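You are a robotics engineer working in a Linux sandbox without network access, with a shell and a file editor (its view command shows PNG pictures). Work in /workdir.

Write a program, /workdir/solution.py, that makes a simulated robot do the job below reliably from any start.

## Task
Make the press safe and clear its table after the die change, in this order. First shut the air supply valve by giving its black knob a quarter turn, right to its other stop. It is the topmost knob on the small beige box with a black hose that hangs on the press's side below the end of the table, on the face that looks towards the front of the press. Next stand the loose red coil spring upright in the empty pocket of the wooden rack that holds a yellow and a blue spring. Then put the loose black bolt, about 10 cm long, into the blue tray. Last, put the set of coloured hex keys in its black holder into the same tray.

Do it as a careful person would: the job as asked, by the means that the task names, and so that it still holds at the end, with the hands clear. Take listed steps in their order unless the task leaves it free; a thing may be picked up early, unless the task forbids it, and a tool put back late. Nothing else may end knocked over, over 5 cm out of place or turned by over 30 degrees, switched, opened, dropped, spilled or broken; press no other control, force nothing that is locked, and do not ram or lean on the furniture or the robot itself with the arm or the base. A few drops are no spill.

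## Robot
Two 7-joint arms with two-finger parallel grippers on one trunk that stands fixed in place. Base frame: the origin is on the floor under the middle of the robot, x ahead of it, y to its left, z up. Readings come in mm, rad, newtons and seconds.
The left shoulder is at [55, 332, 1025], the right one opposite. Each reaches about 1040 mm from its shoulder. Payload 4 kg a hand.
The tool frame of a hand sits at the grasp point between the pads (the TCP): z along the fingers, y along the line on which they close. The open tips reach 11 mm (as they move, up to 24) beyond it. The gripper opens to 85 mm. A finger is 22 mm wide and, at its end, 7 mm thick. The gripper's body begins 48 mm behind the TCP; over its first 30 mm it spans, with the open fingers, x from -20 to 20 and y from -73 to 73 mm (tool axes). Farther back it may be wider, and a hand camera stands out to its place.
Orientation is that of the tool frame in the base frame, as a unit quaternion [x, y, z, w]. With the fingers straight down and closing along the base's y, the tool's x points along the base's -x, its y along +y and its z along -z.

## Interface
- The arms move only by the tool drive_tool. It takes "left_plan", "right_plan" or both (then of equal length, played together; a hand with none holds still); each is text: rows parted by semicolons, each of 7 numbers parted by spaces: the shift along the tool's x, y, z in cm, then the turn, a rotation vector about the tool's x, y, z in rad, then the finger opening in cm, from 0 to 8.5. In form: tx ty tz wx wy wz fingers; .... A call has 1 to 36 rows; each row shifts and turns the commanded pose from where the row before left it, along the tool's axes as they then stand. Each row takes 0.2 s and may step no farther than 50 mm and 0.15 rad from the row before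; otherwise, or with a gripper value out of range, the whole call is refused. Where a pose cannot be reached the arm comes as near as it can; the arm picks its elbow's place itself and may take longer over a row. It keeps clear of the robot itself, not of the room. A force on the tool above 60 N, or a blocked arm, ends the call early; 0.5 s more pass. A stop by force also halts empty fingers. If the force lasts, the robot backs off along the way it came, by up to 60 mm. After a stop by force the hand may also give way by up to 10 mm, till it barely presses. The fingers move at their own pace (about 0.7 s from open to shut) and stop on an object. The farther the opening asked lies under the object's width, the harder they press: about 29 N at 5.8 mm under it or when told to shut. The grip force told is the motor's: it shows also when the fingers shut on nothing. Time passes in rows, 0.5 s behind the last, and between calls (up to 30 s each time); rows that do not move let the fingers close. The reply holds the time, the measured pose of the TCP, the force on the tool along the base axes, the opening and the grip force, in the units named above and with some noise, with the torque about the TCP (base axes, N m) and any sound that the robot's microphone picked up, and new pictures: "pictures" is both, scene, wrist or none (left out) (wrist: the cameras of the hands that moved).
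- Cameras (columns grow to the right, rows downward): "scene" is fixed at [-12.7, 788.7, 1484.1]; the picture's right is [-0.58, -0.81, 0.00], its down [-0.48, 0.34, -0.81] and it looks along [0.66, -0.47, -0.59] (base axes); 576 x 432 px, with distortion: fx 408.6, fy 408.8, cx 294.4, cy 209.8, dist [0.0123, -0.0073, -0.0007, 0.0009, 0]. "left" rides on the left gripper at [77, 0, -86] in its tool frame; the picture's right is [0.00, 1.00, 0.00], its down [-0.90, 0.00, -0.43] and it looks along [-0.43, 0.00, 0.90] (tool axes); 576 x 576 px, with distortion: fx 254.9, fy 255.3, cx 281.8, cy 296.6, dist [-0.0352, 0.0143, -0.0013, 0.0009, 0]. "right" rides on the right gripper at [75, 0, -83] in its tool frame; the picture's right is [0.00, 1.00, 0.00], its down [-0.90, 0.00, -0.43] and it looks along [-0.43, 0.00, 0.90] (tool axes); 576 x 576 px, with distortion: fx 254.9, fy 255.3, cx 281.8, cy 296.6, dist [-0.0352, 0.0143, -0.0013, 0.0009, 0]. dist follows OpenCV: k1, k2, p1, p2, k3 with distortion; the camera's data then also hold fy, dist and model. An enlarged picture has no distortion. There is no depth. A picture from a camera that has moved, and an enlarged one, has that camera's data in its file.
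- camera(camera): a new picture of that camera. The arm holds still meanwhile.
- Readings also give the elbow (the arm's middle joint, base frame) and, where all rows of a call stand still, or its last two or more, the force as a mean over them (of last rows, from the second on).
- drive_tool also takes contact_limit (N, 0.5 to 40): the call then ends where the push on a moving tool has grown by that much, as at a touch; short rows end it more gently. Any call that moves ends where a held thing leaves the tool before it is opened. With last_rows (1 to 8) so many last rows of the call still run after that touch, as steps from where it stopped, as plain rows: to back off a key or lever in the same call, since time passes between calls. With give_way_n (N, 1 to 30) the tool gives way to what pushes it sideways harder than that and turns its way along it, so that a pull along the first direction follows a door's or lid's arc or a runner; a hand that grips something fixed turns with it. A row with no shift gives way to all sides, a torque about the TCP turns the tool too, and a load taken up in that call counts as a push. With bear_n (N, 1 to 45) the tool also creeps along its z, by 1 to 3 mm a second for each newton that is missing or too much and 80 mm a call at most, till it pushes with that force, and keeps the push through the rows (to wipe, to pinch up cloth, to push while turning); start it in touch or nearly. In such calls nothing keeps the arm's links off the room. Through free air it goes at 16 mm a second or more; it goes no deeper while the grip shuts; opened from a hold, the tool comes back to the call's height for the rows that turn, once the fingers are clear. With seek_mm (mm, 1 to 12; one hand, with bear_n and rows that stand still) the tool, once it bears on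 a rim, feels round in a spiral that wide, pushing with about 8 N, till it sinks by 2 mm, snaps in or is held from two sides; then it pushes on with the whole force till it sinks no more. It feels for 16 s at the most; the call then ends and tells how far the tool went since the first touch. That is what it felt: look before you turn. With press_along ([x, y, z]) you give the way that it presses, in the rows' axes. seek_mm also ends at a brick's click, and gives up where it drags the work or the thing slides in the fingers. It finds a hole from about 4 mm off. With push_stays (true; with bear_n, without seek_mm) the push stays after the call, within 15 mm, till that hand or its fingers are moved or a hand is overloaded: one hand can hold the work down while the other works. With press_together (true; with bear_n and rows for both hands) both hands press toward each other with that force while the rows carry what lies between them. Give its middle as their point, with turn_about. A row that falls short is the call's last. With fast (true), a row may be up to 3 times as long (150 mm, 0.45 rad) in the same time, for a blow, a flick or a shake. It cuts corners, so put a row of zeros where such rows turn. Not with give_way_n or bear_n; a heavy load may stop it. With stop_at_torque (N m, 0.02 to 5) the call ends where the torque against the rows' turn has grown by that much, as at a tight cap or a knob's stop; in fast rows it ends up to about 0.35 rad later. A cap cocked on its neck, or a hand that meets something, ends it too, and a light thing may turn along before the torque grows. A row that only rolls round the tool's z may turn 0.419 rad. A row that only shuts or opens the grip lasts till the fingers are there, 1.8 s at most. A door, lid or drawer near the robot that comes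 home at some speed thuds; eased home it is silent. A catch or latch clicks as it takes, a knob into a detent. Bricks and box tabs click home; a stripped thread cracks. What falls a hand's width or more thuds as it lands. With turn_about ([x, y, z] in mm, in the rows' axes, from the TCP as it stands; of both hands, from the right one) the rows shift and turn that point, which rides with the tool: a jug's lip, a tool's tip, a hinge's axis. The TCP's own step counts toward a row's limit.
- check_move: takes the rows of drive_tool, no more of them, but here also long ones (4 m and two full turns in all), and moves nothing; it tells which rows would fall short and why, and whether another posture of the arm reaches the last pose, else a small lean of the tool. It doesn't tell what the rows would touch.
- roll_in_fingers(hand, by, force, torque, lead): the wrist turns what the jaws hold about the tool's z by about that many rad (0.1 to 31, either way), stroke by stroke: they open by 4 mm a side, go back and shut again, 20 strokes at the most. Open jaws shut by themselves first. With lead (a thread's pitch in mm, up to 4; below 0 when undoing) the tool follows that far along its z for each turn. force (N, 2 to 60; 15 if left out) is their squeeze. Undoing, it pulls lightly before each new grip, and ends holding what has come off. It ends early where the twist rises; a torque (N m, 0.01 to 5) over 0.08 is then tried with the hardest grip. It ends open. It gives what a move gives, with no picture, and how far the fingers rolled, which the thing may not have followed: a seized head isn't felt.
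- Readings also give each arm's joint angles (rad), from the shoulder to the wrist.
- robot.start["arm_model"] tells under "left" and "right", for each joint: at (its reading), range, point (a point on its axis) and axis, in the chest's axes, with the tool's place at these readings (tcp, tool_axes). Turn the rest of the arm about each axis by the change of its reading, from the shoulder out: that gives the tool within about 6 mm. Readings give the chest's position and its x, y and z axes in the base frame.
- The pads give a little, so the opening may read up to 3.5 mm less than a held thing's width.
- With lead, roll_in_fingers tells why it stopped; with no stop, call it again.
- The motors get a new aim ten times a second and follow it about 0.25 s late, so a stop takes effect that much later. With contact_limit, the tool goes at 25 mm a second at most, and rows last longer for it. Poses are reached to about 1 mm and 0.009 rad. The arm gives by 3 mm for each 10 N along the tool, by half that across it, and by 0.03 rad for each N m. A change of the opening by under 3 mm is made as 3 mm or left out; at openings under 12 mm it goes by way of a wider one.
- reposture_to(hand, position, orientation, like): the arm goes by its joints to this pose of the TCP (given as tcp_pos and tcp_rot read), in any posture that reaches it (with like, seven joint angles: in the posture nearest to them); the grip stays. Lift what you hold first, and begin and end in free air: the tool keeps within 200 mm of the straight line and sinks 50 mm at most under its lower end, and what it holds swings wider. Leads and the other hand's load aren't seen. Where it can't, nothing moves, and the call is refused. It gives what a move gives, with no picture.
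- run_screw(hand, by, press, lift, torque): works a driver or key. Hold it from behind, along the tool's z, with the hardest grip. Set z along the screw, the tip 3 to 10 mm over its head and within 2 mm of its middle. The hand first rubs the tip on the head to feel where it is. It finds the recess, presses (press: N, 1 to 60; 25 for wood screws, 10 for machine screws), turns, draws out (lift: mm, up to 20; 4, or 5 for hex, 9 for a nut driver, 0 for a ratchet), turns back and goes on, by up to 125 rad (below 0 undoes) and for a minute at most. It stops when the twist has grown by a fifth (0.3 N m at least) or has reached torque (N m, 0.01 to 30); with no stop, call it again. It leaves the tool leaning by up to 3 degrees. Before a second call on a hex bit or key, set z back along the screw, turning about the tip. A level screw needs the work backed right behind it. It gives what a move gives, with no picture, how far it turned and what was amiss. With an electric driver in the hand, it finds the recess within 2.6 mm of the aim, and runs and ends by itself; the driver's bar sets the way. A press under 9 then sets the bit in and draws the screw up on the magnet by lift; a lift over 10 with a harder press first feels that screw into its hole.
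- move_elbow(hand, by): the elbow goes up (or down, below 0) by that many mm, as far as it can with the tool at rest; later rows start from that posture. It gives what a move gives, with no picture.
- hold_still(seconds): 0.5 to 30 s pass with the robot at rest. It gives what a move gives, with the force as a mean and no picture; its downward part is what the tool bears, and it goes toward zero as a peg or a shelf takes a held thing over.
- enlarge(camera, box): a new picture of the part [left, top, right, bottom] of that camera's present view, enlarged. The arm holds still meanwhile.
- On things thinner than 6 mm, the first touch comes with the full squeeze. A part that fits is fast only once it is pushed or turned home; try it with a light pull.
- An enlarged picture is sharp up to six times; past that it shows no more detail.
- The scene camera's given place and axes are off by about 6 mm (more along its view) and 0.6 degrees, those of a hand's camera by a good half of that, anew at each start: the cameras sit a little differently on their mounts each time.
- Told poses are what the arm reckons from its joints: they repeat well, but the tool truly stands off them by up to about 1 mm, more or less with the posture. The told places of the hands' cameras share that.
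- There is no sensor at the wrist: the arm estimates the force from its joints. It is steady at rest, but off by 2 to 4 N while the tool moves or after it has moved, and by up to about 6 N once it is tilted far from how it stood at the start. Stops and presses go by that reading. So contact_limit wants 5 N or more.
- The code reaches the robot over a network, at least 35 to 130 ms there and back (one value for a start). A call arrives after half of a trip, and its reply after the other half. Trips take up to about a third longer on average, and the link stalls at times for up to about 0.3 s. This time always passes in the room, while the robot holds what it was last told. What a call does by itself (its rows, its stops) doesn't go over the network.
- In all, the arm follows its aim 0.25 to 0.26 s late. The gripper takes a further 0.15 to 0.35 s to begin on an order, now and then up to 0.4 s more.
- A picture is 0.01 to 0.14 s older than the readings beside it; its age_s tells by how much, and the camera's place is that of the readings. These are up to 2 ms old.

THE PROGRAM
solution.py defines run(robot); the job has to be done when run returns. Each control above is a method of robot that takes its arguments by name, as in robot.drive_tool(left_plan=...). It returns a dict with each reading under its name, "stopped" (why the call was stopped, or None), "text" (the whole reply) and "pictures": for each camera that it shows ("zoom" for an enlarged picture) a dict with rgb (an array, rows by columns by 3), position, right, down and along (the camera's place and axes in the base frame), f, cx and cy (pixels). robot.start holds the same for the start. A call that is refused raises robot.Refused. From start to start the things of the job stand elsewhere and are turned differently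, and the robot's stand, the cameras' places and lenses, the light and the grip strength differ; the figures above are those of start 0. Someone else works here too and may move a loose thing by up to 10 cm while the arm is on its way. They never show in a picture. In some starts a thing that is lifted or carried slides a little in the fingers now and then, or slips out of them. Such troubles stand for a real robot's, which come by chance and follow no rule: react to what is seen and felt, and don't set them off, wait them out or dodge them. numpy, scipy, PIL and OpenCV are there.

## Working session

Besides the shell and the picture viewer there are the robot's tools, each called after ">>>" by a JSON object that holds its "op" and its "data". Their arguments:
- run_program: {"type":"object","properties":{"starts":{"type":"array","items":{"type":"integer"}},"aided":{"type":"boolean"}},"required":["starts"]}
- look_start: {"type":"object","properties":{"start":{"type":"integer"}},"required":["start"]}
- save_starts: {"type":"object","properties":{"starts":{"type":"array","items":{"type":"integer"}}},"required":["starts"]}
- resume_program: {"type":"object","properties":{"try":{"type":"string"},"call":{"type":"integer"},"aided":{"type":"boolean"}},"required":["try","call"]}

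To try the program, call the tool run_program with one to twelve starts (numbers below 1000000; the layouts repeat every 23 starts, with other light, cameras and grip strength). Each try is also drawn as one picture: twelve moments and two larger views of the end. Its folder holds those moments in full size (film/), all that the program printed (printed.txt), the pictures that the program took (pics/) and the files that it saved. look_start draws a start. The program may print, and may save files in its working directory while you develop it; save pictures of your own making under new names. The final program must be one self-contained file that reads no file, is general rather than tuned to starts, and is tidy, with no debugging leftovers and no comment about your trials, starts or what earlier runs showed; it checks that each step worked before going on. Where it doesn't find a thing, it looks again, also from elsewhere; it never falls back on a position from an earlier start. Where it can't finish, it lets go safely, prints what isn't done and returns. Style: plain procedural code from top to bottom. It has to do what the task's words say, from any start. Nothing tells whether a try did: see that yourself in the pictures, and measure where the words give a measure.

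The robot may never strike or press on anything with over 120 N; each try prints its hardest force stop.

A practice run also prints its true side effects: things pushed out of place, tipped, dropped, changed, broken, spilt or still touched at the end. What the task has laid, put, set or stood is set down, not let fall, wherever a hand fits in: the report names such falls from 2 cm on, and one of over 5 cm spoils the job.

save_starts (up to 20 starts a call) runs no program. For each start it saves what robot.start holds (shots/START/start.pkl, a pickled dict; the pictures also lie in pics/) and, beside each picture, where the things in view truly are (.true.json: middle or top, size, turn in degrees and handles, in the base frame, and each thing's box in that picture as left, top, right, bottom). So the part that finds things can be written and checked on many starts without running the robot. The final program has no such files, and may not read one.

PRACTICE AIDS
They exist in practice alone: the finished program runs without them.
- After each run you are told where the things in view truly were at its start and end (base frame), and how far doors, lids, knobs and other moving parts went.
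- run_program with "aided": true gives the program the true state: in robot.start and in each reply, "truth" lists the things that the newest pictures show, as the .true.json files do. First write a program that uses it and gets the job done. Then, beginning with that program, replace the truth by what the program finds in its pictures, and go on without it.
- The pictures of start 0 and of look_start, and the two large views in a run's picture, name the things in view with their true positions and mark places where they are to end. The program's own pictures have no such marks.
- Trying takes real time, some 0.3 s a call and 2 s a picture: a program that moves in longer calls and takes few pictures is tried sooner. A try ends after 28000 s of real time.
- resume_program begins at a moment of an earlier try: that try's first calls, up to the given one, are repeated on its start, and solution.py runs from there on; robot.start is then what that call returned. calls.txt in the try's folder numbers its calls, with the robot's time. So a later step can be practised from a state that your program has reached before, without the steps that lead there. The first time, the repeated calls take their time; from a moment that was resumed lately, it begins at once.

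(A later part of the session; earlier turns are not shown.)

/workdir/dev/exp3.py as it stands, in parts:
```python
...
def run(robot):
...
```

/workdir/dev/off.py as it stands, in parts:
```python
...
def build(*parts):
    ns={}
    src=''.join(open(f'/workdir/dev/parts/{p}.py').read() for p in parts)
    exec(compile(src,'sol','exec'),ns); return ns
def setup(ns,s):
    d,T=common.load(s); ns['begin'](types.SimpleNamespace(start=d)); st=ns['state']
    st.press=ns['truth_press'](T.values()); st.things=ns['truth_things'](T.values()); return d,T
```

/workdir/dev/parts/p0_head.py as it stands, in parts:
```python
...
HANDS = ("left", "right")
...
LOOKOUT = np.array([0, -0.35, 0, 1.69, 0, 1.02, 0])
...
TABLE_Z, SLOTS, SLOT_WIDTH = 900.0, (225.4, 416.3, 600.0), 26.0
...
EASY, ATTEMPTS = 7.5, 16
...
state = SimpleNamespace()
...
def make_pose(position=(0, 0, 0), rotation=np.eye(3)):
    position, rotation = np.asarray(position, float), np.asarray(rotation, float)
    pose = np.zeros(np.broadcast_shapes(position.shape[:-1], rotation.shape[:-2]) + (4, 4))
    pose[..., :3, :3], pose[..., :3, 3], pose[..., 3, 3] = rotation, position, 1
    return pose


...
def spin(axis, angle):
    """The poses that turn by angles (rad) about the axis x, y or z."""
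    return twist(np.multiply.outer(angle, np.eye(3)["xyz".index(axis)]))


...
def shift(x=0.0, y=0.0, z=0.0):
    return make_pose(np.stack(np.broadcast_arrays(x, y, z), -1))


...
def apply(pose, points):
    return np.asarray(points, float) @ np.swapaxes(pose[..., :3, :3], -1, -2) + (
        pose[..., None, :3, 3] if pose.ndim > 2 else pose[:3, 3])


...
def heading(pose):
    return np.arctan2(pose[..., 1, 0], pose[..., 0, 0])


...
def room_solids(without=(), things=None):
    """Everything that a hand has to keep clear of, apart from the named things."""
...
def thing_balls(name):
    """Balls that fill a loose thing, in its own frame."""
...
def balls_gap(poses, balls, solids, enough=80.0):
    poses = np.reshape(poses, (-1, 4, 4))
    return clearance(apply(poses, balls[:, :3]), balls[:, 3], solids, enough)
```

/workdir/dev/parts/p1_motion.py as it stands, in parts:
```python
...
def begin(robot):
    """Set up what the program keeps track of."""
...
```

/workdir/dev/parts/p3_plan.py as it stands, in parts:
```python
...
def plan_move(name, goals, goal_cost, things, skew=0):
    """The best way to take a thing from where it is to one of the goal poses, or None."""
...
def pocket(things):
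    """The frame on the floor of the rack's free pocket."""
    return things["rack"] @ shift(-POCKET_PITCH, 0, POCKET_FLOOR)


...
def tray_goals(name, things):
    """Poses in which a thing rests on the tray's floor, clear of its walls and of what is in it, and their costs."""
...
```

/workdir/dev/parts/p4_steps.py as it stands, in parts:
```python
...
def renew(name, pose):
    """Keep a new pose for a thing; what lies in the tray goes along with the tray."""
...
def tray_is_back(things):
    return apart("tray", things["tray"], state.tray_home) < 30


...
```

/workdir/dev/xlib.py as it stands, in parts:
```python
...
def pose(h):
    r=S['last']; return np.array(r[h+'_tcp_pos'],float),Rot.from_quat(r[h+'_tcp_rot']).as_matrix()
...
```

```bash
cd /workdir/dev; cat off.py | head -50; grep -c PLAN ../runs/059_start491/debug.txt; grep PLAN ../runs/059_start491/debug.txt
```

```text
import sys,pickle,time,types
sys.path.insert(0,'/workdir/dev')
import common
def build(*parts):
    ns={}
    src=''.join(open(f'/workdir/dev/parts/{p}.py').read() for p in parts)
    exec(compile(src,'sol','exec'),ns); return ns
def setup(ns,s):
    d,T=common.load(s); ns['begin'](types.SimpleNamespace(start=d)); st=ns['state']
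    st.press=ns['truth_press'](T.values()); st.things=ns['truth_things'](T.values()); return d,T
16
PLAN move-tray/r/c5/t60 from [1016.44   48.42  900.  ] to [803.45  46.85 900.  ]
PLAN move-keys/r/c4/t15 from [ 748.27 -215.23  900.  ] to [ 740.33 -141.07  900.  ]
PLAN move-keys/r/c4/t15 from [ 768.47 -180.27  900.  ] to [ 740.33 -141.07  900.  ]
PLAN move-keys/r/c4/t15 from [ 778.32 -160.26  900.  ] to [ 740.33 -141.07  900.  ]
PLAN move-keys/r/c4/t15 from [ 740.29 -140.42  900.  ] to [ 740.7  -191.07  900.  ]
PLAN move-keys/r/c4/t15 from [ 741.66 -189.97  900.  ] to [ 740.33 -141.07  900.  ]
PLAN move-keys/l/c10/t45 from [ 741.92 -140.3   900.  ] to [830.7   53.22 904.  ]
PLAN move-keys/l/c10/t45 from [ 738.15 -137.71  900.  ] to [830.7   53.22 904.  ]
PLAN move-keys/r/c4/t15 from [ 737.49 -137.27  900.  ] to [ 740.7  -191.07  900.  ]
PLAN move-keys/r/c4/t15 from [ 741.46 -190.86  900.  ] to [ 740.33 -141.07  900.  ]
PLAN move-keys/l/c10/t45 from [ 740.33 -140.37  900.  ] to [830.7   53.22 904.  ]
PLAN move-keys/r/c4/t15 from [ 740.58 -136.57  900.  ] to [ 740.7  -191.07  900.  ]
PLAN move-keys/r/c4/t15 from [ 741.95 -190.93  900.  ] to [ 740.33 -141.07  900.  ]
PLAN move-keys/l/c10/t45 from [ 740.91 -140.93  900.  ] to [830.7   53.22 904.  ]
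PLAN move-keys/l/c10/t45 from [ 737.65 -138.76  900.  ] to [830.7   53.22 904.  ]
PLAN move-keys/r/c4/t15 from [ 736.68 -138.96  900.  ] to [ 740.7  -191.07  900.  ]
```

```bash
cd /workdir/dev; sed -n '/PLAN move-keys\/l/,$p' ../runs/059_start491/debug.txt | head -42 | cut -c1-200
```

```text
PLAN move-keys/l/c10/t45 from [ 741.92 -140.3   900.  ] to [830.7   53.22 904.  ]
  [114] 561.0 drive l [ 439.8  329.  1272.5] w63.9 g0.0 F[1.4, -3.5, -0.4]  
  [118] 571.1 drive l [ 699.6 -140.9 1048.5] w63.9 g0.1 F[0.3, -4.9, 0.3]  
  [119] picture keys back 130 keys [ 740. -141.  914.] -165
     locate keys [0.46, 0.46] ([732.0, -142.0, 914.0], -164, 'up 1.0') err 7.6 -1.3 0.0 yaw 0.8 moved 10 17.6s
  [120] 590.0 drive l [ 721.4 -139.6  974.6] w63.9 g0.1 F[0.4, -5.0, 1.7]  
  [121] picture keys back 50 keys [ 740. -141.  914.] -165
     locate keys [0.49, 0.5] ([736.0, -140.0, 914.0], -164, 'up 1.0') err 4.0 -2.4 0.0 yaw 0.8 moved 4 12.5s
  [122] 605.0 drive l [ 742.2 -136.7  928.1] w63.9 g0.1 F[1.4, -0.3, 1.7]  
  [123] 606.8 drive l [ 742.2 -137.1  928.8] w36.0 g25.0 F[1.9, -1.3, 3.7]  
  [124] 608.6 drive l [ 742.6 -136.8 1031.9] w36.0 g25.4 F[2.3, -2.2, -1.2]  
  [125] 611.7 drive l [ 834.1   45.8 1031.8] w36.0 g24.9 F[-0.2, -1.2, -1.4]  
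  [126] picture keys over keys [ 833.   48. 1016.] 114
     locate tray [0.22, 0.22] None   3.7s
  [127] 618.4 drive l [ 742.9 -137.2 1032.9] w36.0 g24.8 F[0.5, -3.4, -0.4]  
  [128] 622.8 drive l [ 741.9 -136.3  937.6] w36.0 g24.5 F[0.4, -3.0, -0.3]  
  [129] 625.3 drive l [ 742.3 -137.3  929.3] w36.0 g25.1 F[1.3, -2.0, 1.4] stopped in row 10 (left hand): the force on the tool changed by as much as was asked; the  
  [130] 626.5 drive l [ 742.3 -137.3  929.1] w52.5 g0.1 F[1.1, -2.0, 1.1]  
  [131] 628.0 drive l [ 707.9 -139.9 1011.8] w52.5 g0.1 F[-0.2, -3.8, 0.5]  
  [132] 629.4 drive l [ 707.9 -139.9 1011.9] w85.2 g0.0 F[-0.2, -3.8, 0.5]  
  [133] picture keys left keys [ 741. -138.  914.] -174
     locate keys [0.52] ([738.0, -138.0, 914.0], -173, 'up 1.0') err 2.8 -0.6 0.0 yaw 0.6 moved 10 0.6s
  [139] picture stock
     locate rack [0.52] ([823.0, -358.0, 922.0], 0, 'up 1.0') err 0.1 2.2 0.0 yaw 0.2 moved 2 0.7s
     locate tray [0.51] ([804.0, 44.0, 938.0], 103, 'up 1.0') err -3.8 -1.7 0.0 yaw 0.2 moved 4 0.5s
     locate spring [0.53] ([764.0, -358.0, 956.0], -15, 'up 1.0') err -2.4 0.1 -0.5 yaw -0.0 moved 2 0.5s
     locate keys [0.63] ([742.0, -137.0, 914.0], -173, 'up 1.0') err -0.6 -0.5 0.0 yaw 0.5 moved 3 0.4s
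     locate bolt [0.66] ([740.0, 59.0, 954.0], 60, 'up 1.0') err 4.3 0.4 -0.0 yaw -13.1 BAD moved 1 0.5s
PLAN move-keys/l/c10/t45 from [ 738.15 -137.71  900.  ] to [830.7   53.22 904.  ]
  [142] 655.9 drive l [ 439.4  328.5 1272.5] w64.5 g0.0 F[-0.9, -1.5, -1.0]  
  [146] 666.1 drive l [ 697.1 -143.  1048.1] w64.5 g0.0 F[1.0, -2.1, 1.2]  
  [147] picture keys back 130 keys [ 741. -138.  914.] -174
     locate keys [0.5, 0.49] ([732.0, -139.0, 914.0], -174, 'up 1.0') err 9.4 -0.3 0.0 yaw 0.5 moved 7 10.9s
  [148] 678.3 drive l [ 720.8 -139.4  975.2] w64.5 g0.1 F[1.4, -4.1, -0.6]  
  [149] picture keys back 50 keys [ 741. -138.  914.] -174
     locate keys [0.54] ([735.0, -138.0, 914.0], -173, 'up 1.0') err 6.5 -0.4 0.0 yaw 1.1 moved 3 0.6s
  [150] 681.7 drive l [ 742.9 -137.5  928.1] w64.5 g0.2 F[1.4, -2.0, 0.7]  
  [151] 683.6 drive l [ 742.6 -137.4  928.4] w36.0 g24.2 F[2.2, -1.9, 1.0]  
  [152] 685.3 drive l [ 743.  -138.3 1021.4] w36.0 g24.4 F[0.9, -2.0, -1.4]  
  [153] 688.3 drive l [ 833.    45.9 1022.6] w36.0 g24.9 F[1.0, -3.0, -1.4]  
  [154] picture keys over keys [ 832.   48. 1008.] 113
     locate tray [0.17, 0.21] None   2.7s
```

View /workdir/runs/059_start491/film.png

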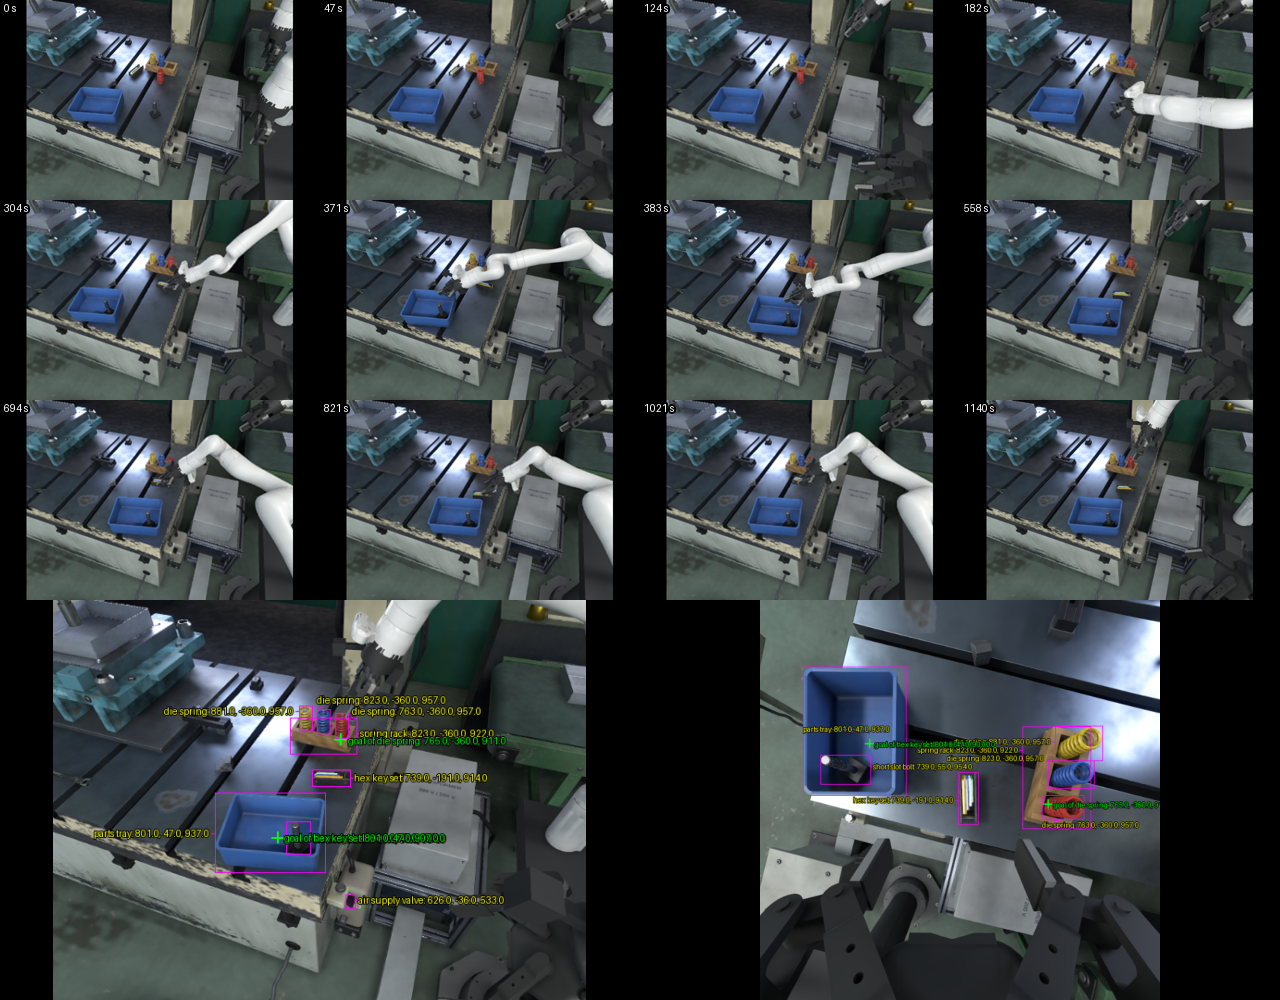

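```bash
cd /workdir/dev; ls ../runs/059_start491/pics | tail -70 | tr '\n' ' '; cat g1.py | head -40
```

```text
343_right.json 343_right.png 345_right.json 345_right.png 357_right.json 357_right.png 359_right.json 359_right.png 363_right.json 363_right.png 365_right.json 365_right.png 377_right.json 377_right.png 379_right.json 379_right.png 387_left.json 387_left.png 390_left.json 390_left.png 395_left.json 395_left.png 402_left.json 402_left.png 409_right.json 409_right.png 413_right.json 413_right.png 415_right.json 415_right.png 426_right.json 426_right.png 429_right.json 429_right.png 433_right.json 433_right.png 435_right.json 435_right.png 446_right.json 446_right.png 449_right.json 449_right.png 457_left.json 457_left.png 459_left.json 459_left.png 464_left.json 464_left.png 472_left.json 472_left.png 478_right.json 478_right.png 486_left.json 486_left.png 488_left.json 488_left.png 494_left.json 494_left.png 501_left.json 501_left.png 507_right.json 507_right.png 511_right.json 511_right.png 513_right.json 513_right.png 525_right.json 525_right.png 527_right.json 527_right.png from vs import *
import sys
# g1.py run call name [half]
run,name=sys.argv[1],sys.argv[2]; calls=[int(c) for c in sys.argv[3].split(',')]; half=int(sys.argv[4]) if len(sys.argv)>4 else None
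ims=[];labs=[]
for e in entries('/workdir/runs/'+run):
    if e['call'] in calls:
        v=view_of(e); state.press=e['press']; state.things=dict(e['things']); state.fallen={}
        T=truth_of(e).get(name); m=view_for(name,v,False)
        print(e['call'],e['tag'],T is not None and agreement(m,thing_outline(name),T,1.5))
        ims.append(overlay(m,[(thing_outline(name),T,(0,255,0))] if T is not None else [],middle(name,T) if half else None,half,mask=True)); labs.append(f"{e['call']} {e['tag']}")
show(ims,min(3,len(ims)),labs)
```

```bash
cd /workdir/dev; python g1.py 059_start491 tray 126,154,119; cat parts/p2b_find.py
```

```text
119 keys back 130 [0.25 0.71]
126 keys over [0.32 0.37]
154 keys over [0.3  0.36]
# ---------------------------------------------------------------- finding things

def thing_outline(name):
    """The edges by which a loose thing is known, in its own frame."""
    if name == "spring":
        return prism(circle(SPRING_RADIUS - 0.5), 2, SPRING_LENGTH - 1, "red", 1, 6)
    if name == "bolt":
        shank = prism(circle(BOLT_RADIUS - 0.5), HEAD_HEIGHT, BOLT_LENGTH - 8, "steel", -1, 7)
        return np.vstack([prism(oblong(20.5, 20.5), 0, 16, "steel", -1, 6), shank[shank[:, 5] > 0],
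                          patch(circle(BOLT_RADIUS), BOLT_LENGTH - 2, "light", 1.5, 6)])
    if name == "keys":
        bars = [bar(oblong(length / 2, width / 2) + (length / 2 - 46.5, y), 13, 26.5, layer)
                for length, width, y, layer in ((81, 10, -8.8, "warm"), (71, 5, -1, "blue"), (64, 6, 4.5, "light"))]
        return np.vstack([prism(oblong(51, 19.5), 0, KEYS_SIZE[2], "steel", -0.5, 9), *bars])
    if name == "rack":
        springs = [placed(shift(k * POCKET_PITCH), prism(circle(SPRING_RADIUS + 1), 50, 99, layer, 0.5 + 0.5 * k, 12))
                   for k, layer in enumerate(("blue", "yellow"))]
        pockets = [patch(oblong(22.5, 22.5) + (k * POCKET_PITCH, 0), RACK_SIZE[2], "light", -1, 9) for k in (-1, 0, 1)]
        return np.vstack([prism(oblong(99, 40), 0, RACK_SIZE[2], "warm", 1, 10, oblong(93.5, 41)), *springs, *pockets])
    return prism(oblong(76, 104, 5), 0, TRAY_SIZE[2], "blue", 1, 12, oblong(83.5, 113.5, 14.5))


def toppled_outline(name):
    """The edges by which the bolt or the keys are known when they do not show their usual face."""
    if name == "bolt":
        return np.vstack([prism(circle(BOLT_RADIUS + 1.5), HEAD_HEIGHT, BOLT_LENGTH + 1, "rough", 1, 7),
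                          prism(circle(BOLT_RADIUS), HEAD_HEIGHT, BOLT_LENGTH, "either", 0.5, 7),
                          prism(oblong(HEAD_WIDTH / 2, HEAD_WIDTH / 2), 0, HEAD_HEIGHT, "steel", -0.6, 8)])
    x, y, z = KEYS_SIZE / (2, 2, 1)
    return np.vstack([prism(oblong(x + 2, y + 2), -2, z + 2, "rough", 1, 9), prism(oblong(x, y), 0, z, "steel", -1, 9)])


def table_outline():
    """The slots and the rim of the press's table, in the press frame."""
    end, _, back, front = FURNITURE["table"][:4]
    slot = oblong(SLOT_WIDTH / 2, (front - back) / 2)
    slots = [patch(slot + (x, (front + back) / 2), TABLE_Z, "light", -1, 25) for x in SLOTS]
    rim = raised([(SLOTS[-1], front), (end, front), (end, back), (SLOTS[-1], back)], TABLE_Z)
    return np.vstack([*slots, edges(rim[:-1], rim[1:], (0, 0, 1), (0, 0, 0), "either", 1.5, 12)])


def rests(name, ways):
    """For ways of resting: the thing's pose on a level frame, and the points of it that are then sunk in a slot."""
    for axis, angle, height, alike, favour in ways:
        pose = shift(z=height) @ spin(axis, np.radians(angle)) @ shift(z=-HEIGHTS[name] / 2)
        balls = thing_balls(name) if angle else np.zeros((0, 4))
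        centres = apply(pose, balls[:, :3])
        yield SimpleNamespace(pose=pose, alike=alike, favour=favour, sunk=centres[centres[:, 2] < balls[:, 3] - 4.5])


def ground(name, view, pitch):
    """A grid of the places in or near a view on which a thing could rest."""
    x, y, z = grid(np.arange(200, 1500, pitch), np.arange(-1100, 1100, pitch), [TABLE_Z])
    places = np.column_stack([x, y, z])
    pixels, depth = project(view, apply(np.linalg.inv(view.camera), places))
    places = places[(depth > 30) & (np.abs(pixels - view.centre).max(1) < (1.2 + 12 * pitch / depth) * view.focal[0])]
    if state.press is not None:
        places = places[distance(places, box(state.press, (24, 640, -642, 198, 0, 1000))) < 10]
    if name in ("spring", "bolt", "keys") and "tray" in state.things:
        places[distance(places, thing_solids("tray", state.things["tray"])[-1]) < 1, 2] += TRAY_FLOOR
    if name == "spring" and "rack" in state.things:
        places[distance(places, post(pocket(state.things), 20, -50, 0)) < 0, 2] += POCKET_FLOOR
    return places


def search(name, view, ways, toppled, near=None):
    """For each way of resting: the merit of a thing's likeliest poses, which look alike, and those poses.
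    They are sought close to a given pose; else everywhere, or round the place of its fall if it has toppled."""
    (pitch, lever), found = SEARCH_STEPS[name], []
    for rest in rests(name, ways):
        if near is None:
            places = ground(name, view, pitch)
            places = places[np.linalg.norm(places - state.fallen[name], axis=1) < SCATTER] if toppled else places
            period = 2 * np.pi / rest.alike
            yaws = np.linspace(0, period, int(period * lever / pitch) + 1, endpoint=False)
            frames = make_pose(places[:, None], turn("z", yaws)).reshape(-1, 4, 4)
        else:
            frames = near @ np.linalg.inv(rest.pose) @ shift(*grid(*[(-pitch / 2, 0, pitch / 2)] * 2))
            frames = frames[(frames[:, 2, 2] > 0.999) & (frames[:, 2, 3] > TABLE_Z - 1)]
        if len(rest.sunk):
            across = apply(np.linalg.inv(state.press) @ frames, rest.sunk)[..., :1] - SLOTS
            frames = frames[np.abs(across).min(-1).max(-1) < 10]
        if len(frames):
            outline = placed(rest.pose, toppled_outline(name) if toppled else thing_outline(name))
            frame = fit([view], outline, frames, (1, 1, 0, 0, 0, 1 / lever), 0.55 * pitch, 1.0)
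            poses = frame @ spin("z", np.arange(rest.alike) * 2 * np.pi / rest.alike) @ rest.pose
            found.append((merit([view], outline, frame, 1.5) + rest.favour, poses))
    return found


def view_for(name, view, toppled):
    """The view with all marked as hidden that hides a thing, or that it would not stand out against.
    Within the tray, steel is also told from its ground by being less blue."""
    view = SimpleNamespace(**{**vars(view), "layers": view.layers.copy()})
    if "tray" in state.things:
        x, y, z = TRAY_SIZE / (2, 2, 1)
        inside = covered(view, [box(state.things["tray"], (-x - 5, x + 5, -y - 5, y + 5, 0, z))])
        view.layers[LAYERS.index("steel")] += 4 * inside * view.layers[LAYERS.index("blue")]
    skipped = [name, *(riders(state.things) if name == "tray" else ())]
    others = {other: thing_solids(other, pose) for other, pose in state.things.items() if other not in skipped}
    if name != "bolt" and not toppled:
        return behind(view, sum(others.values(), []))
    top, half = state.press @ shift(z=TABLE_Z), SLOT_WIDTH / 2
    dark = others.pop("keys", []) + [furniture(part) for part in ("clamp", "step block", "slot nut")]
    dark += [box(top, (x - half, x + half, -642, 199, -3, -3)) for x in SLOTS]
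    if toppled:
        dark += others.pop("tray", [])[:4] + sum(others.values(), [])
    plain = ~covered(view, [(pose, size + 3, 0) for pose, size, _ in dark])
    view = behind(view, sum(others.values(), []))
    if toppled:
        plain = ndimage.minimum_filter(plain & covered(view, [box(top, (30, 640, -636, 193, -1, 0))]), 5)
        view.layers = np.concatenate([view.layers, [roughness(view.layers[0], plain)]])
    view.clear *= plain
    return view


def locate(name, view, guess=None):
    """The pose of a loose thing in a view, or None. The nearer to where it is expected, the less evidence it takes."""
    rounds = [(USUAL_RESTS[name], False, EVIDENCE[name], CERTAIN)]
    if name == "spring" and name in state.fallen:
        rounds = [(USUAL_RESTS[name] + ODD_RESTS[name], False, EVIDENCE[name], 0.8)]
    elif name in state.fallen:
        rounds.append((ODD_RESTS[name], True, EVIDENCE["toppled"], CERTAIN))
        if guess is not None and guess[2, 2] < 0.99:
            rounds.insert(0, (ODD_RESTS[name], True, 0.5, CERTAIN))
    for ways, toppled, least, enough in rounds:
        masked, found = view_for(name, view, toppled), [(least, None)]
        if guess is not None:
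            found += [(score + 0.07, poses) for score, poses in search(name, masked, ways, toppled, guess)]
        if found[-1][0] < enough:
            for score, poses in search(name, masked, ways, toppled):
                off = 0 if guess is None else np.linalg.norm(middle(name, poses[0]) - middle(name, guess))
                found.append((score - max(off - SCATTER, 0) / 2500, poses))
        _, poses = max(found, key=lambda item: item[0])
        if poses is not None:
            return poses[0 if guess is None else np.argmin(np.linalg.norm(poses - guess, axis=(1, 2)))]
    return None


def find_press(views):
    """The press frame, or None. The rack shows where the table is; the table's slots and rim then give its pose."""
    outline = placed(np.linalg.inv(shift(*RACK_SPOT)), table_outline())
    for view in views:
        rack = locate("rack", view)
        if rack is not None:
            x, y, yaw = grid(np.arange(-90, 91, 15), np.arange(-120, 121, 15), np.radians(np.arange(-30, 31, 2)))
            found = fit(views, outline, rack @ shift(x, y) @ spin("z", yaw), (1, 1, 0, 0, 0, 1 / 400), 10, 2.0)
            if max(merit([view], outline, found, 3) for view in views) > 0.4:
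                return found @ np.linalg.inv(shift(*RACK_SPOT))
    return None


def find_knob(view, guess):
    """The frame at the foot of the valve's knob, with the press's axes, and the angle of its pointer; or None."""
    face = spin("x", -np.pi / 2)
    plate = np.vstack([patch(oblong(40.8, 12.2) + (0.3, 55.7), 0, "light", 1, 6),
                       patch(circle(KNOB_RADIUS), 2, "light", -1, 6)])
    pointer = patch(oblong(1, 9) - (0, 11.5), BLADE_FRONT, "light", 1, 2)
    offsets = shift(*grid(*[np.arange(-30, 31, 5)] * 3))
    foot = fit([view], plate, guess @ face @ offsets, (1, 1, 1, 0, 0, 0), 3.5, 0.8)
    turns = spin("z", np.radians(np.arange(-70, 71, 3)))
    knob = fit([view], pointer, foot @ turns, (0.3, 0.3, 0, 0, 0, 0.05), 1.2, 0.5)
    if min(merit([view], plate, foot, 1), merit([view], pointer, knob, 1)) < 0.3:
        return None
    return foot @ np.linalg.inv(face), -heading(np.linalg.inv(foot) @ knob)
```

View /workdir/dev/t.png

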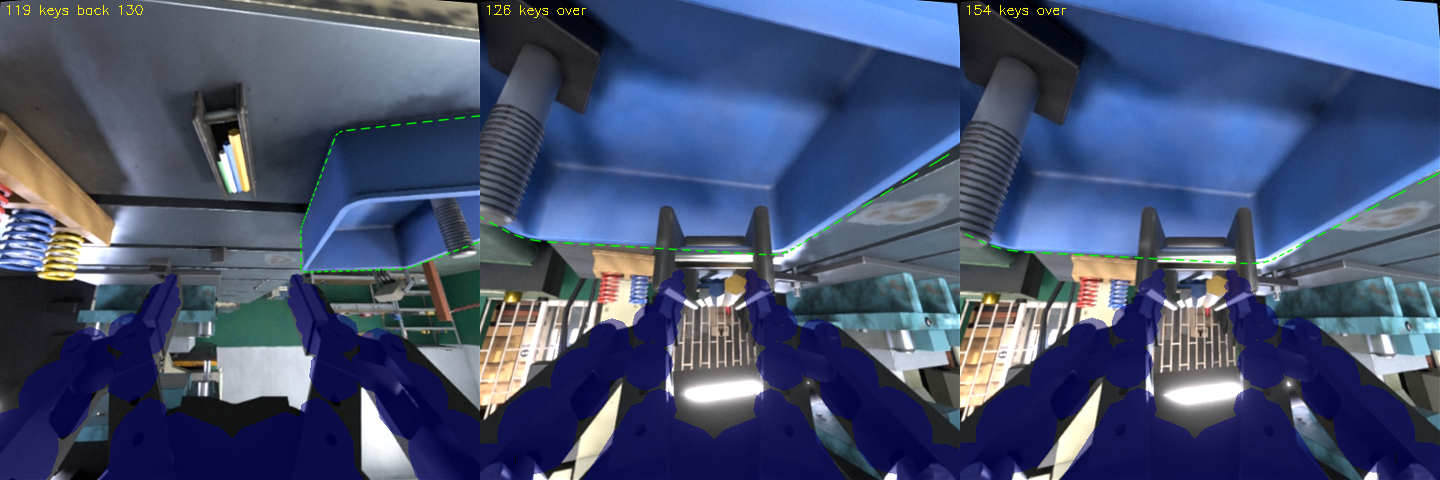

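```bash
cd /workdir/dev; cat vs.py | head -40; cat > k1.py <<'E'
import sys,pickle,time,types,numpy as np
import off,common
ns=off.build('p0_head','p1_motion','p2a_core','p2b_find','p3_plan','p4_steps'); globals().update(ns)
np.set_printoptions(precision=2,suppress=True,linewidth=180)
def load(run,call):
    st=int(run.split('start')[1]); d,T=common.load(st%23); begin(types.SimpleNamespace(start=d))
    e=[l for l in pickle.load(open(f'/workdir/runs/{run}/log.pkl','rb')) if l['call']<=call][-1]
    state.reading=e['reading']; state.press=e['press']; state.things=dict(e['things']); return state.things
def brief(p):
    if not p: return None
    tool=state.things[p.name]@p.before
    return f"{p.name}/{p.hand[0]}/c{p.cost:.1f}/t{np.degrees(np.arccos(-tool[2,2])):.0f} cam {tool[2,0]:.1f} -> {p.goal[:2,3]} {np.degrees(heading(p.goal)):.0f}"
if __name__=='__main__':
    th=load('059_start491',96)
    for k,v in th.items(): print(k,v[:3,3],np.degrees(heading(v)))
    g,c=tray_goals('keys',th); print(len(g),c.min())
    print(brief(plan_move('keys',g,c,th,10)))
    for dx in (-20,-10,0,10,20,40):
      for a in (-13,0,10):
        M=shift(dx)@th['tray']@spin('z',np.radians(a))@np.linalg.inv(th['tray']); t={**th,'tray':M@th['tray'],'bolt':M@th['bolt']}
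        t0=time.time(); print(dx,a,brief(plan_move('keys',*tray_goals('keys',t),t,10)),round(time.time()-t0,1))
E
python k1.py
```

```text
from ds import *
import common,subprocess
PARTS=['p0_head','p1_motion','p2a_core']+(['p2b_find'] if os.path.exists('/workdir/dev/parts/p2b_find.py') else [])+['p3_plan','p4_steps','dbg']
ns=build(*PARTS); globals().update(ns); state.random=np.random.default_rng(0)
MF='/workdir/dev/mounts4.pkl'
MOUNTS=pickle.load(open(MF,'rb')) if os.path.exists(MF) else {}
def view_of(e,cal=True):
    state.reading=e['reading']; state.mount=dict(e.get('mount') or MOUNTS[e['run']]) if cal else {h:np.eye(4) for h in HANDS}
    p=dict(e['pic']); p['rgb']=cv2.imread(p['file'])[:,:,::-1].copy()
    v=make_view(e['hand'],p)
    return v
def pix(v,P): return project(v,apply(np.linalg.inv(v.camera),P))[0]
def rect(v,frame,xr,yr,res):
    x,y=np.meshgrid(np.arange(*xr,res),np.arange(yr[1],yr[0],-res)); uv=pix(v,apply(frame,np.stack([x,y,0*x],-1))).astype(np.float32)
    return cv2.remap(v.rgb,uv,None,cv2.INTER_CUBIC)
def overlay(v,items,centre=None,half=None,size=480,gain=1.3,mask=False):
    """items: (outline,pose,colour)"""
    im=np.clip(v.rgb*gain,0,255).astype(np.uint8)
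    if mask: im[v.clear<1]//=2; im[(v.clear<1)]+=np.uint8([0,0,60])
    c=np.array([288,288.]) if centre is None else pix(v,centre); half=half or 288; k=size/(2*half)
    M=np.array([[k,0,size/2-k*c[0]],[0,k,size/2-k*c[1]]]); im=cv2.warpAffine(im,M,(size,size),flags=cv2.INTER_CUBIC)
    for o,pose,col in items:
        o=placed(pose,o); eye=v.camera[:3,3]; side=1*(((eye-o[:,:3])*o[:,6:9]).sum(1)>0)-(((eye-o[:,:3])*o[:,9:12]).sum(1)>0)
        for r in o[side!=0]:
            a,b=(pix(v,np.array([r[:3]-.3*r[3:6],r[:3]+.3*r[3:6]]))@M[:,:2].T+M[:,2]).clip(-9000,9000)
            cv2.line(im,tuple((a*16).astype(int)),tuple((b*16).astype(int)),col,1,cv2.LINE_AA,4)
    return im
def show(ims,nc,labels=None):
    H=max(i.shape[0] for i in ims);W=max(i.shape[1] for i in ims); M=np.zeros(((len(ims)+nc-1)//nc*H,nc*W,3),np.uint8)
    for k,i in enumerate(ims):
        i=np.ascontiguousarray(i)
        if labels: cv2.putText(i,labels[k],(4,14),0,0.45,(255,255,0),1)
        M[k//nc*H:k//nc*H+i.shape[0],k%nc*W:k%nc*W+i.shape[1]]=i
    cv2.imwrite('/workdir/dev/t.png',M[:,:,::-1])
def truth_of(e): state.ncall=0; return truth_things(e['truth'])
def restore(run,call=None):
    """planning state as of a logged picture"""
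    s=int(run.split('start')[1].split('_')[0])%23
    d,T=common.load(s); begin(types.SimpleNamespace(start=d))
    E=entries('/workdir/runs/'+run); e=[e for e in E if call is None or e['call']<=call][-1]
rack [ 822.33 -359.81  900.  ] -0.015277464329551817
tray [801.55  46.13 900.  ] 103.66519069052461
spring [ 763.89 -359.15  911.5 ] -15.118116722108015
keys [ 741.66 -189.97  900.  ] -165.0160677144572
bolt [739.49  58.9  904.  ] 62.18623384539158
232 0.8
None
-20 -13 keys/r/c5.7/t35 cam 0.6 -> [811.41  58.48] -149 3.6
-20 0 keys/r/c6.0/t35 cam 0.6 -> [807.87  64.88] -136 4.5
-20 10 keys/r/c7.5/t35 cam 0.6 -> [804.21  69.17] -136 4.8
-10 -13 keys/r/c6.0/t35 cam 0.6 -> [821.41  58.48] -149 4.3
-10 0 None 4.1
-10 10 None 4.1
0 -13 None 3.8
0 0 None 2.8
0 10 None 2.7
10 -13 None 2.3
10 0 None 2.5
10 10 None 2.5
20 -13 None 2.2
20 0 None 2.1
20 10 None 2.7
40 -13 None 3.2
40 0 None 2.6
40 10 None 3.0
```

```bash
cd /workdir/dev; cat common.py | head -30; cat > mc.py <<'E'
import sys,pickle,time,types,os
os.environ['OMP_NUM_THREADS']='1'; os.environ['OPENBLAS_NUM_THREADS']='1'
import numpy as np
import off,common
ns=off.build('p0_head','p1_motion','p2a_core','p2b_find','p3_plan','p4_steps','dbg'); globals().update(ns)
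def jitter(pose,s,a,rng):
    return shift(*rng.normal(0,s,2))@make_pose(pose[:3,3])@spin('z',np.radians(rng.normal(0,a)))@make_pose(rotation=pose[:3,:3])
def init(seed,disturb):
    rng=np.random.default_rng(seed); off.setup(ns,seed%23)
    for h in HANDS: state.reading[h+'_joint angles']=LOOKOUT
    M=shift(*rng.uniform(-4,4,2)); state.press=M@state.press
    th=state.things={k:M@v for k,v in state.things.items()}
    th['spring']=pocket(th)
    what=''
    if disturb:
        for _ in range(50):
            n=rng.choice(['bolt','keys','tray'],p=(.4,.4,.2)); a=rng.uniform(0,2*np.pi); r=rng.uniform(30,100)
            p=jitter(shift(r*np.cos(a),r*np.sin(a))@th[n],0,10,rng); q=apply(np.linalg.inv(state.press),p[:3,3]); m=100 if n=='tray' else 45
            if balls_gap(p,thing_balls(n),room_solids((n,'table')))[0]>8 and q[0]>24+m and q[1]<198-m and (n=='tray' or np.abs(q[0]-SLOTS).min()>15):
                th[n]=p; what=f'{n}{r*np.cos(a):+.0f}{r*np.sin(a):+.0f}'; break
    return rng,what
def trial(seed,disturb):
    rng,what=init(seed,disturb); th=state.things; log=[]; ok=True; t0=time.time()
    steps=[(partial(in_tray,n),partial(plan_into_tray,n)) for n in ('bolt','keys')]+[(lambda t:state.tray_home is None or tray_is_back(t),plan_tray_back)]
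    for done,choose in steps:
        state.tried=[]
        for attempt in range(10):
            if done(th): break
            state.tolerated=EASY+attempt/2
            p=choose(th)
            if not p: log.append('NONE'); break
            tool=th[p.name]@p.before
            log.append(f"{'D' if p.after is None else ''}{p.name}/{p.hand[0]}/c{p.cost:.0f}/t{np.degrees(np.arccos(-tool[2,2])):.0f}"+('!' if tool[2,0]<0 else ''))
            if p.name=='tray' and state.tray_home is None: state.tray_home=th['tray']
            state.busy=p.hand
            if p.after is None: state.tried.append(tool)
            renew(p.name,jitter(p.goal,*((6,6) if p.after is None else (3.5,10) if p.name=='bolt' else (2.5,1)),rng))
        if not done(th):
            ok=False; pickle.dump((state.press,th,state.tray_home),open(f'mc_fail_{seed}.pkl','wb')); break
        log.append('|')
    print('OK  ' if ok else 'FAIL',seed,seed%23,what,' '.join(log),f'{time.time()-t0:.0f}s',flush=True)
if __name__=='__main__':
    for seed in (range(int(sys.argv[1]),int(sys.argv[2])) if ',' not in sys.argv[1] else map(int,sys.argv[1].strip(',').split(','))): trial(seed,seed>=1000)
E
(python mc.py 0 46 > mc_a.txt 2>&1 &) ; timeout 560 python mc.py 1012 1058 > mc_b.txt 2>&1; cat mc_a.txt mc_b.txt
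```

```text
import pickle,json,numpy as np,cv2
def load(s):
    d=pickle.load(open(f'/workdir/shots/{s}/start.pkl','rb'))
    T={}
    for c in ['scene','left','right']:
        for t in json.load(open(f'/workdir/shots/{s}/pics/000_{c}.true.json'))['things']: T.setdefault(t['name'],t)
    return d,T
def press_frame(T):
    pk=T['free spring pocket']; a=np.radians(pk['yaw']-90)
    R=np.array([[np.cos(a),-np.sin(a),0],[np.sin(a),np.cos(a),0],[0,0,1]])
    o=np.array(pk['top'])-R@np.array([138.6,-310,911])
    return R,o
def proj(c,P):
    d=np.asarray(P,float)-np.asarray(c['position'])
    z=d@np.asarray(c['along']); x=d@np.asarray(c['right'])/z; y=d@np.asarray(c['down'])/z
    if 'dist' in c:
        k1,k2,p1,p2,k3=c['dist']; r=x*x+y*y; g=1+k1*r+k2*r*r+k3*r**3
        x,y=x*g+2*p1*x*y+p2*(r+2*x*x),y*g+p1*(r+2*y*y)+2*p2*x*y
    return np.stack([c['cx']+c['f']*x,c['cy']+c.get('fy',c['f'])*y],-1)
def ray(c,uv):
    uv=np.asarray(uv,float).reshape(-1,1,2)
    K=np.array([[c['f'],0,c['cx']],[0,c.get('fy',c['f']),c['cy']],[0,0,1]])
    n=cv2.undistortPoints(uv,K,np.array(c.get('dist',np.zeros(5)),float)).reshape(-1,2)
    return n[:,:1]*np.asarray(c['right'])+n[:,1:]*np.asarray(c['down'])+np.asarray(c['along'])
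def loadpic(f):
    c=json.load(open(f[:-4]+'.json')); c={k:(np.array(v) if isinstance(v,list) else v) for k,v in c.items()}
    c['rgb']=cv2.imread(f)[:,:,::-1].copy(); return c
def warp(c,P):
    uv=proj(c,P).astype(np.float32)
    return cv2.remap(c['rgb'],uv[...,0],uv[...,1],cv2.INTER_LINEAR)
OK   0 0  bolt/l/c5/t30 | keys/l/c8/t55 keys/l/c5/t15 | | 24s
OK   1 1  bolt/l/c5/t45 | keys/l/c9/t65 tray/l/c4/t40 keys/r/c6/t40 | tray/r/c5/t60 | 31s
OK   2 2  bolt/l/c5/t45 | Dkeys/r/c8/t56 keys/r/c5/t65 tray/l/c4/t50 keys/r/c5/t35 | tray/r/c4/t55 | 15s
OK   3 3  bolt/l/c5/t40 | tray/l/c4/t35 keys/r/c6/t35 | tray/r/c4/t50 | 6s
OK   4 4  bolt/l/c5/t40 | tray/l/c3/t40 keys/r/c6/t35 | tray/r/c4/t50 | 11s
OK   5 5  bolt/l/c5/t30 | Dkeys/l/c5/t44 keys/l/c5/t50 keys/l/c5/t35 | | 28s
OK   6 6  bolt/r/c6/t55 | Dkeys/r/c5/t56 keys/r/c5/t55 tray/r/c5/t60 keys/r/c7/t45 | tray/r/c6/t60 | 22s
OK   7 7  bolt/l/c5/t35 | keys/l/c5/t25 | | 3s
OK   8 8  bolt/l/c6/t55 | Dkeys/r/c6/t60 keys/r/c6/t50 tray/r/c5/t60 keys/r/c6/t40 | tray/r/c6/t60 | 24s
OK   9 9  bolt/r/c5/t45 | tray/r/c4/t35 keys/r/c6/t35 | tray/r/c6/t50 | 8s
OK   10 10  bolt/l/c5/t30 | keys/l/c5/t25 | | 3s
OK   11 11  bolt/r/c5/t45 | keys/r/c5/t40 tray/r/c4/t45 keys/r/c5/t30 | tray/l/c4/t55 | 11s
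OK   12 12  bolt/l/c5/t30 | keys/l/c5/t20 | | 2s
OK   13 13  bolt/l/c6/t60 | keys/r/c4/t50 tray/l/c5/t60 keys/r/c6/t35 | tray/l/c7/t60 | 25s
OK   14 14  bolt/r/c6/t60 | keys/r/c9/t60 tray/l/c6/t60 keys/r/c5/t35 | tray/l/c7/t60 | 10s
OK   15 15  bolt/l/c5/t50 | keys/r/c6/t45 tray/r/c4/t45 keys/r/c5/t35 | tray/r/c4/t50 | 8s
OK   16 16  bolt/r/c6/t50 | keys/r/c8/t65 tray/r/c4/t55 keys/r/c6/t30 | tray/r/c6/t55 | 17s
OK   17 17  bolt/r/c5/t45 | tray/l/c4/t35 keys/r/c6/t30 | tray/r/c5/t50 | 8s
OK   18 18  bolt/l/c5/t40 | keys/l/c6/t30 | | 2s
OK   19 19  bolt/l/c5/t30 | keys/l/c5/t35 | | 3s
OK   20 20  bolt/r/c6/t50 | keys/r/c5/t50 tray/r/c4/t55 keys/r/c6/t30 | tray/r/c5/t55 | 30s
OK   21 21  bolt/l/c5/t30 | keys/l/c5/t30 | | 2s
OK   22 22  bolt/r/c5/t45 | Dkeys/r/c5/t40 keys/r/c5/t50 tray/r/c4/t35 keys/r/c5/t30 | tray/r/c4/t50 | 24s
OK   23 0  bolt/l/c5/t45 | keys/l/c8/t55 keys/l/c5/t15 | | 13s
OK   24 1  bolt/l/c5/t45 | keys/l/c9/t65 tray/l/c4/t45 keys/r/c7/t40 | tray/r/c5/t60 | 22s
OK   25 2  bolt/l/c5/t45 | Dkeys/r/c8/t56 keys/r/c7/t60 tray/r/c4/t50 keys/r/c5/t35 | tray/r/c4/t55 | 18s
OK   26 3  bolt/l/c5/t45 | tray/l/c4/t35 keys/r/c7/t40 | tray/r/c4/t50 | 7s
OK   27 4  bolt/r/c5/t45 | tray/r/c3/t45 keys/r/c6/t40 | tray/r/c5/t55 | 10s
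OK   28 5  bolt/l/c5/t30 | Dkeys/l/c5/t44 keys/l/c6/t55 keys/l/c5/t35 | | 26s
OK   29 6  bolt/r/c6/t55 | Dkeys/r/c5/t52 keys/r/c5/t50 tray/r/c5/t45 keys/r/c7/t40 | tray/r/c6/t60 | 34s
OK   30 7  bolt/l/c5/t35 | keys/l/c5/t25 | | 3s
OK   31 8  bolt/l/c6/t55 | Dkeys/r/c6/t60 keys/r/c6/t50 tray/l/c5/t55 keys/r/c6/t40 | tray/r/c6/t60 | 24s
OK   32 9  bolt/r/c5/t40 | tray/r/c3/t40 keys/r/c6/t30 | tray/r/c6/t40 | 9s
OK   33 10  bolt/l/c5/t30 | keys/l/c5/t25 | | 4s
OK   34 11  bolt/r/c5/t45 | keys/r/c5/t40 tray/r/c4/t45 keys/r/c5/t30 | tray/l/c4/t55 | 14s
OK   35 12  bolt/l/c5/t30 | keys/l/c5/t20 | | 3s
OK   36 13  bolt/r/c6/t55 | keys/r/c4/t50 tray/l/c5/t60 keys/r/c6/t30 | tray/l/c6/t60 | 31s
OK   37 14  bolt/r/c6/t60 | keys/r/c9/t60 tray/r/c5/t55 tray/r/c4/t30 keys/r/c5/t30 | tray/r/c5/t55 | 17s
OK   1012 0 bolt+41-50 bolt/l/c5/t30 | keys/l/c7/t40 keys/l/c5/t15 | | 31s
OK   1013 1 keys-76+26 bolt/l/c5/t50 | keys/l/c5/t55 tray/r/c4/t60 keys/r/c5/t40 | tray/r/c5/t60 | 32s
OK   1014 2 tray+66-3 bolt/l/c6/t55 | Dkeys/r/c8/t60 keys/r/c7/t60 tray/r/c7/t65 keys/r/c5/t35 | tray/r/c6/t65 | 19s
OK   1015 3 keys+27+18 bolt/l/c5/t40 | keys/r/c6/t45 tray/r/c4/t40 keys/r/c5/t30 | tray/r/c4/t50 | 10s
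OK   1016 4 tray+52-43 bolt/r/c5/t50 | tray/r/c4/t40 keys/r/c6/t35 | tray/r/c5/t60 | 10s
OK   1017 5 tray-28-20 bolt/l/c5/t30 | Dkeys/l/c5/t44 tray/l/c3/t10 keys/l/c6/t40 | tray/l/c4/t30 | 18s
OK   1018 6 keys-50-70 bolt/r/c6/t55 | Dkeys/r/c5/t44 tray/r/c5/t45 keys/r/c6/t35 | tray/r/c6/t60 | 19s
OK   1019 7 keys-77-5 bolt/l/c5/t35 | keys/l/c6/t25 | | 3s
OK   1020 8 bolt-10-35 bolt/l/c6/t55 | Dkeys/r/c6/t60 keys/r/c7/t45 tray/r/c5/t60 keys/r/c5/t35 | tray/r/c6/t60 | 23s
OK   1021 9 keys+62+53 bolt/r/c5/t45 | tray/r/c3/t40 keys/r/c5/t30 | tray/r/c6/t40 | 8s
OK   1022 10 keys-40-52 bolt/l/c5/t30 | keys/l/c5/t25 | | 4s
OK   1023 11 tray-2-88 bolt/r/c5/t40 | keys/r/c9/t40 tray/r/c4/t35 keys/r/c6/t35 | tray/l/c5/t60 | 6s
OK   1024 12 bolt+55-49 bolt/l/c5/t30 | keys/l/c5/t20 | | 2s
OK   1025 13 bolt-2+49 bolt/l/c6/t60 | keys/r/c4/t50 tray/l/c5/t60 keys/r/c5/t35 | tray/l/c7/t60 | 26s
OK   1026 14 keys-72+43 bolt/r/c6/t55 | keys/r/c7/t45 tray/r/c5/t55 keys/r/c5/t35 | tray/r/c5/t55 | 11s
OK   1027 15 keys+93+7 bolt/l/c5/t50 | keys/r/c7/t50 tray/r/c4/t45 keys/r/c5/t35 | tray/r/c4/t50 | 8s
OK   1028 16 tray+21-70 bolt/r/c6/t50 | keys/r/c9/t60 keys/r/c6/t45 tray/r/c4/t55 keys/r/c8/t30 | tray/r/c6/t60 | 26s
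OK   1029 17 bolt+22+51 bolt/l/c5/t35 | tray/l/c3/t30 keys/r/c6/t30 | tray/r/c4/t50 | 7s
OK   1030 18 keys-84-20 bolt/l/c5/t35 | keys/l/c6/t30 | | 3s
OK   1031 19 keys-19-39 bolt/l/c5/t30 | keys/l/c5/t35 | | 3s
OK   1032 20 tray-16-70 bolt/r/c6/t45 | Dkeys/r/c4/t40 keys/r/c6/t50 tray/r/c4/t50 keys/r/c6/t40 | tray/r/c5/t55 | 23s
OK   1033 21 bolt-38-12 bolt/l/c5/t30 | keys/l/c6/t30 | | 2s
OK   1034 22 keys-41-84 bolt/r/c5/t45 | Dkeys/r/c8/t56 Dkeys/r/c6/t36 tray/r/c4/t45 keys/r/c5/t35 | tray/r/c4/t50 | 16s
OK   1035 0 bolt+31-48 bolt/l/c5/t30 | keys/l/c7/t40 keys/l/c5/t15 | | 14s
OK   1036 1 bolt+3+47 bolt/l/c5/t45 | keys/l/c9/t65 tray/l/c4/t40 keys/r/c6/t40 | tray/r/c5/t60 | 23s
OK   1037 2 bolt-25+55 bolt/l/c5/t45 | Dkeys/r/c8/t60 keys/r/c7/t65 tray/r/c4/t50 keys/r/c5/t35 | tray/r/c4/t55 | 19s
OK   1038 3 bolt+34+39 bolt/l/c5/t40 | tray/l/c4/t35 keys/r/c6/t35 | tray/r/c4/t50 | 7s
OK   1039 4 keys-53+2 bolt/l/c5/t40 | tray/l/c4/t50 keys/r/c6/t40 | tray/r/c4/t50 | 10s
OK   1040 5 keys-50-4 bolt/l/c5/t30 | keys/l/c10/t60 keys/l/c5/t35 | | 9s
FAIL 1041 6 tray-58-43 bolt/r/c5/t45 | Dkeys/r/c8/t52 NONE 9s
OK   1042 7 keys-1-43 bolt/l/c5/t35 | keys/l/c6/t30 keys/l/c5/t25 | | 23s
OK   1043 8 bolt+27-30 bolt/l/c6/t55 | Dkeys/r/c6/t60 keys/r/c5/t50 tray/r/c5/t60 keys/r/c6/t40 | tray/r/c5/t60 | 30s
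OK   1044 9 bolt+75-39 bolt/r/c5/t40 | tray/r/c3/t40 keys/r/c7/t35 | tray/r/c6/t40 | 9s
OK   1045 10 keys-77-30 bolt/l/c5/t30 | keys/l/c5/t25 | | 4s
OK   1046 11 keys-51+10 bolt/r/c5/t45 | tray/r/c4/t50 keys/r/c5/t35 | tray/l/c4/t55 | 9s
OK   1047 12 bolt+65-3 bolt/l/c5/t30 | keys/l/c5/t20 | | 2s
OK   1048 13 bolt-19+32 bolt/r/c6/t55 | keys/r/c4/t50 tray/l/c5/t60 keys/r/c6/t30 | tray/l/c6/t60 | 31s
OK   1049 14 keys-8-59 bolt/r/c6/t55 | Dkeys/r/c8/t68 tray/r/c5/t55 keys/r/c8/t45! | tray/r/c5/t55 | 16s
OK   1050 15 tray+43+26 bolt/l/c6/t60 | keys/l/c6/t65 tray/r/c5/t55 keys/r/c6/t35 | tray/r/c5/t60 | 15s
```

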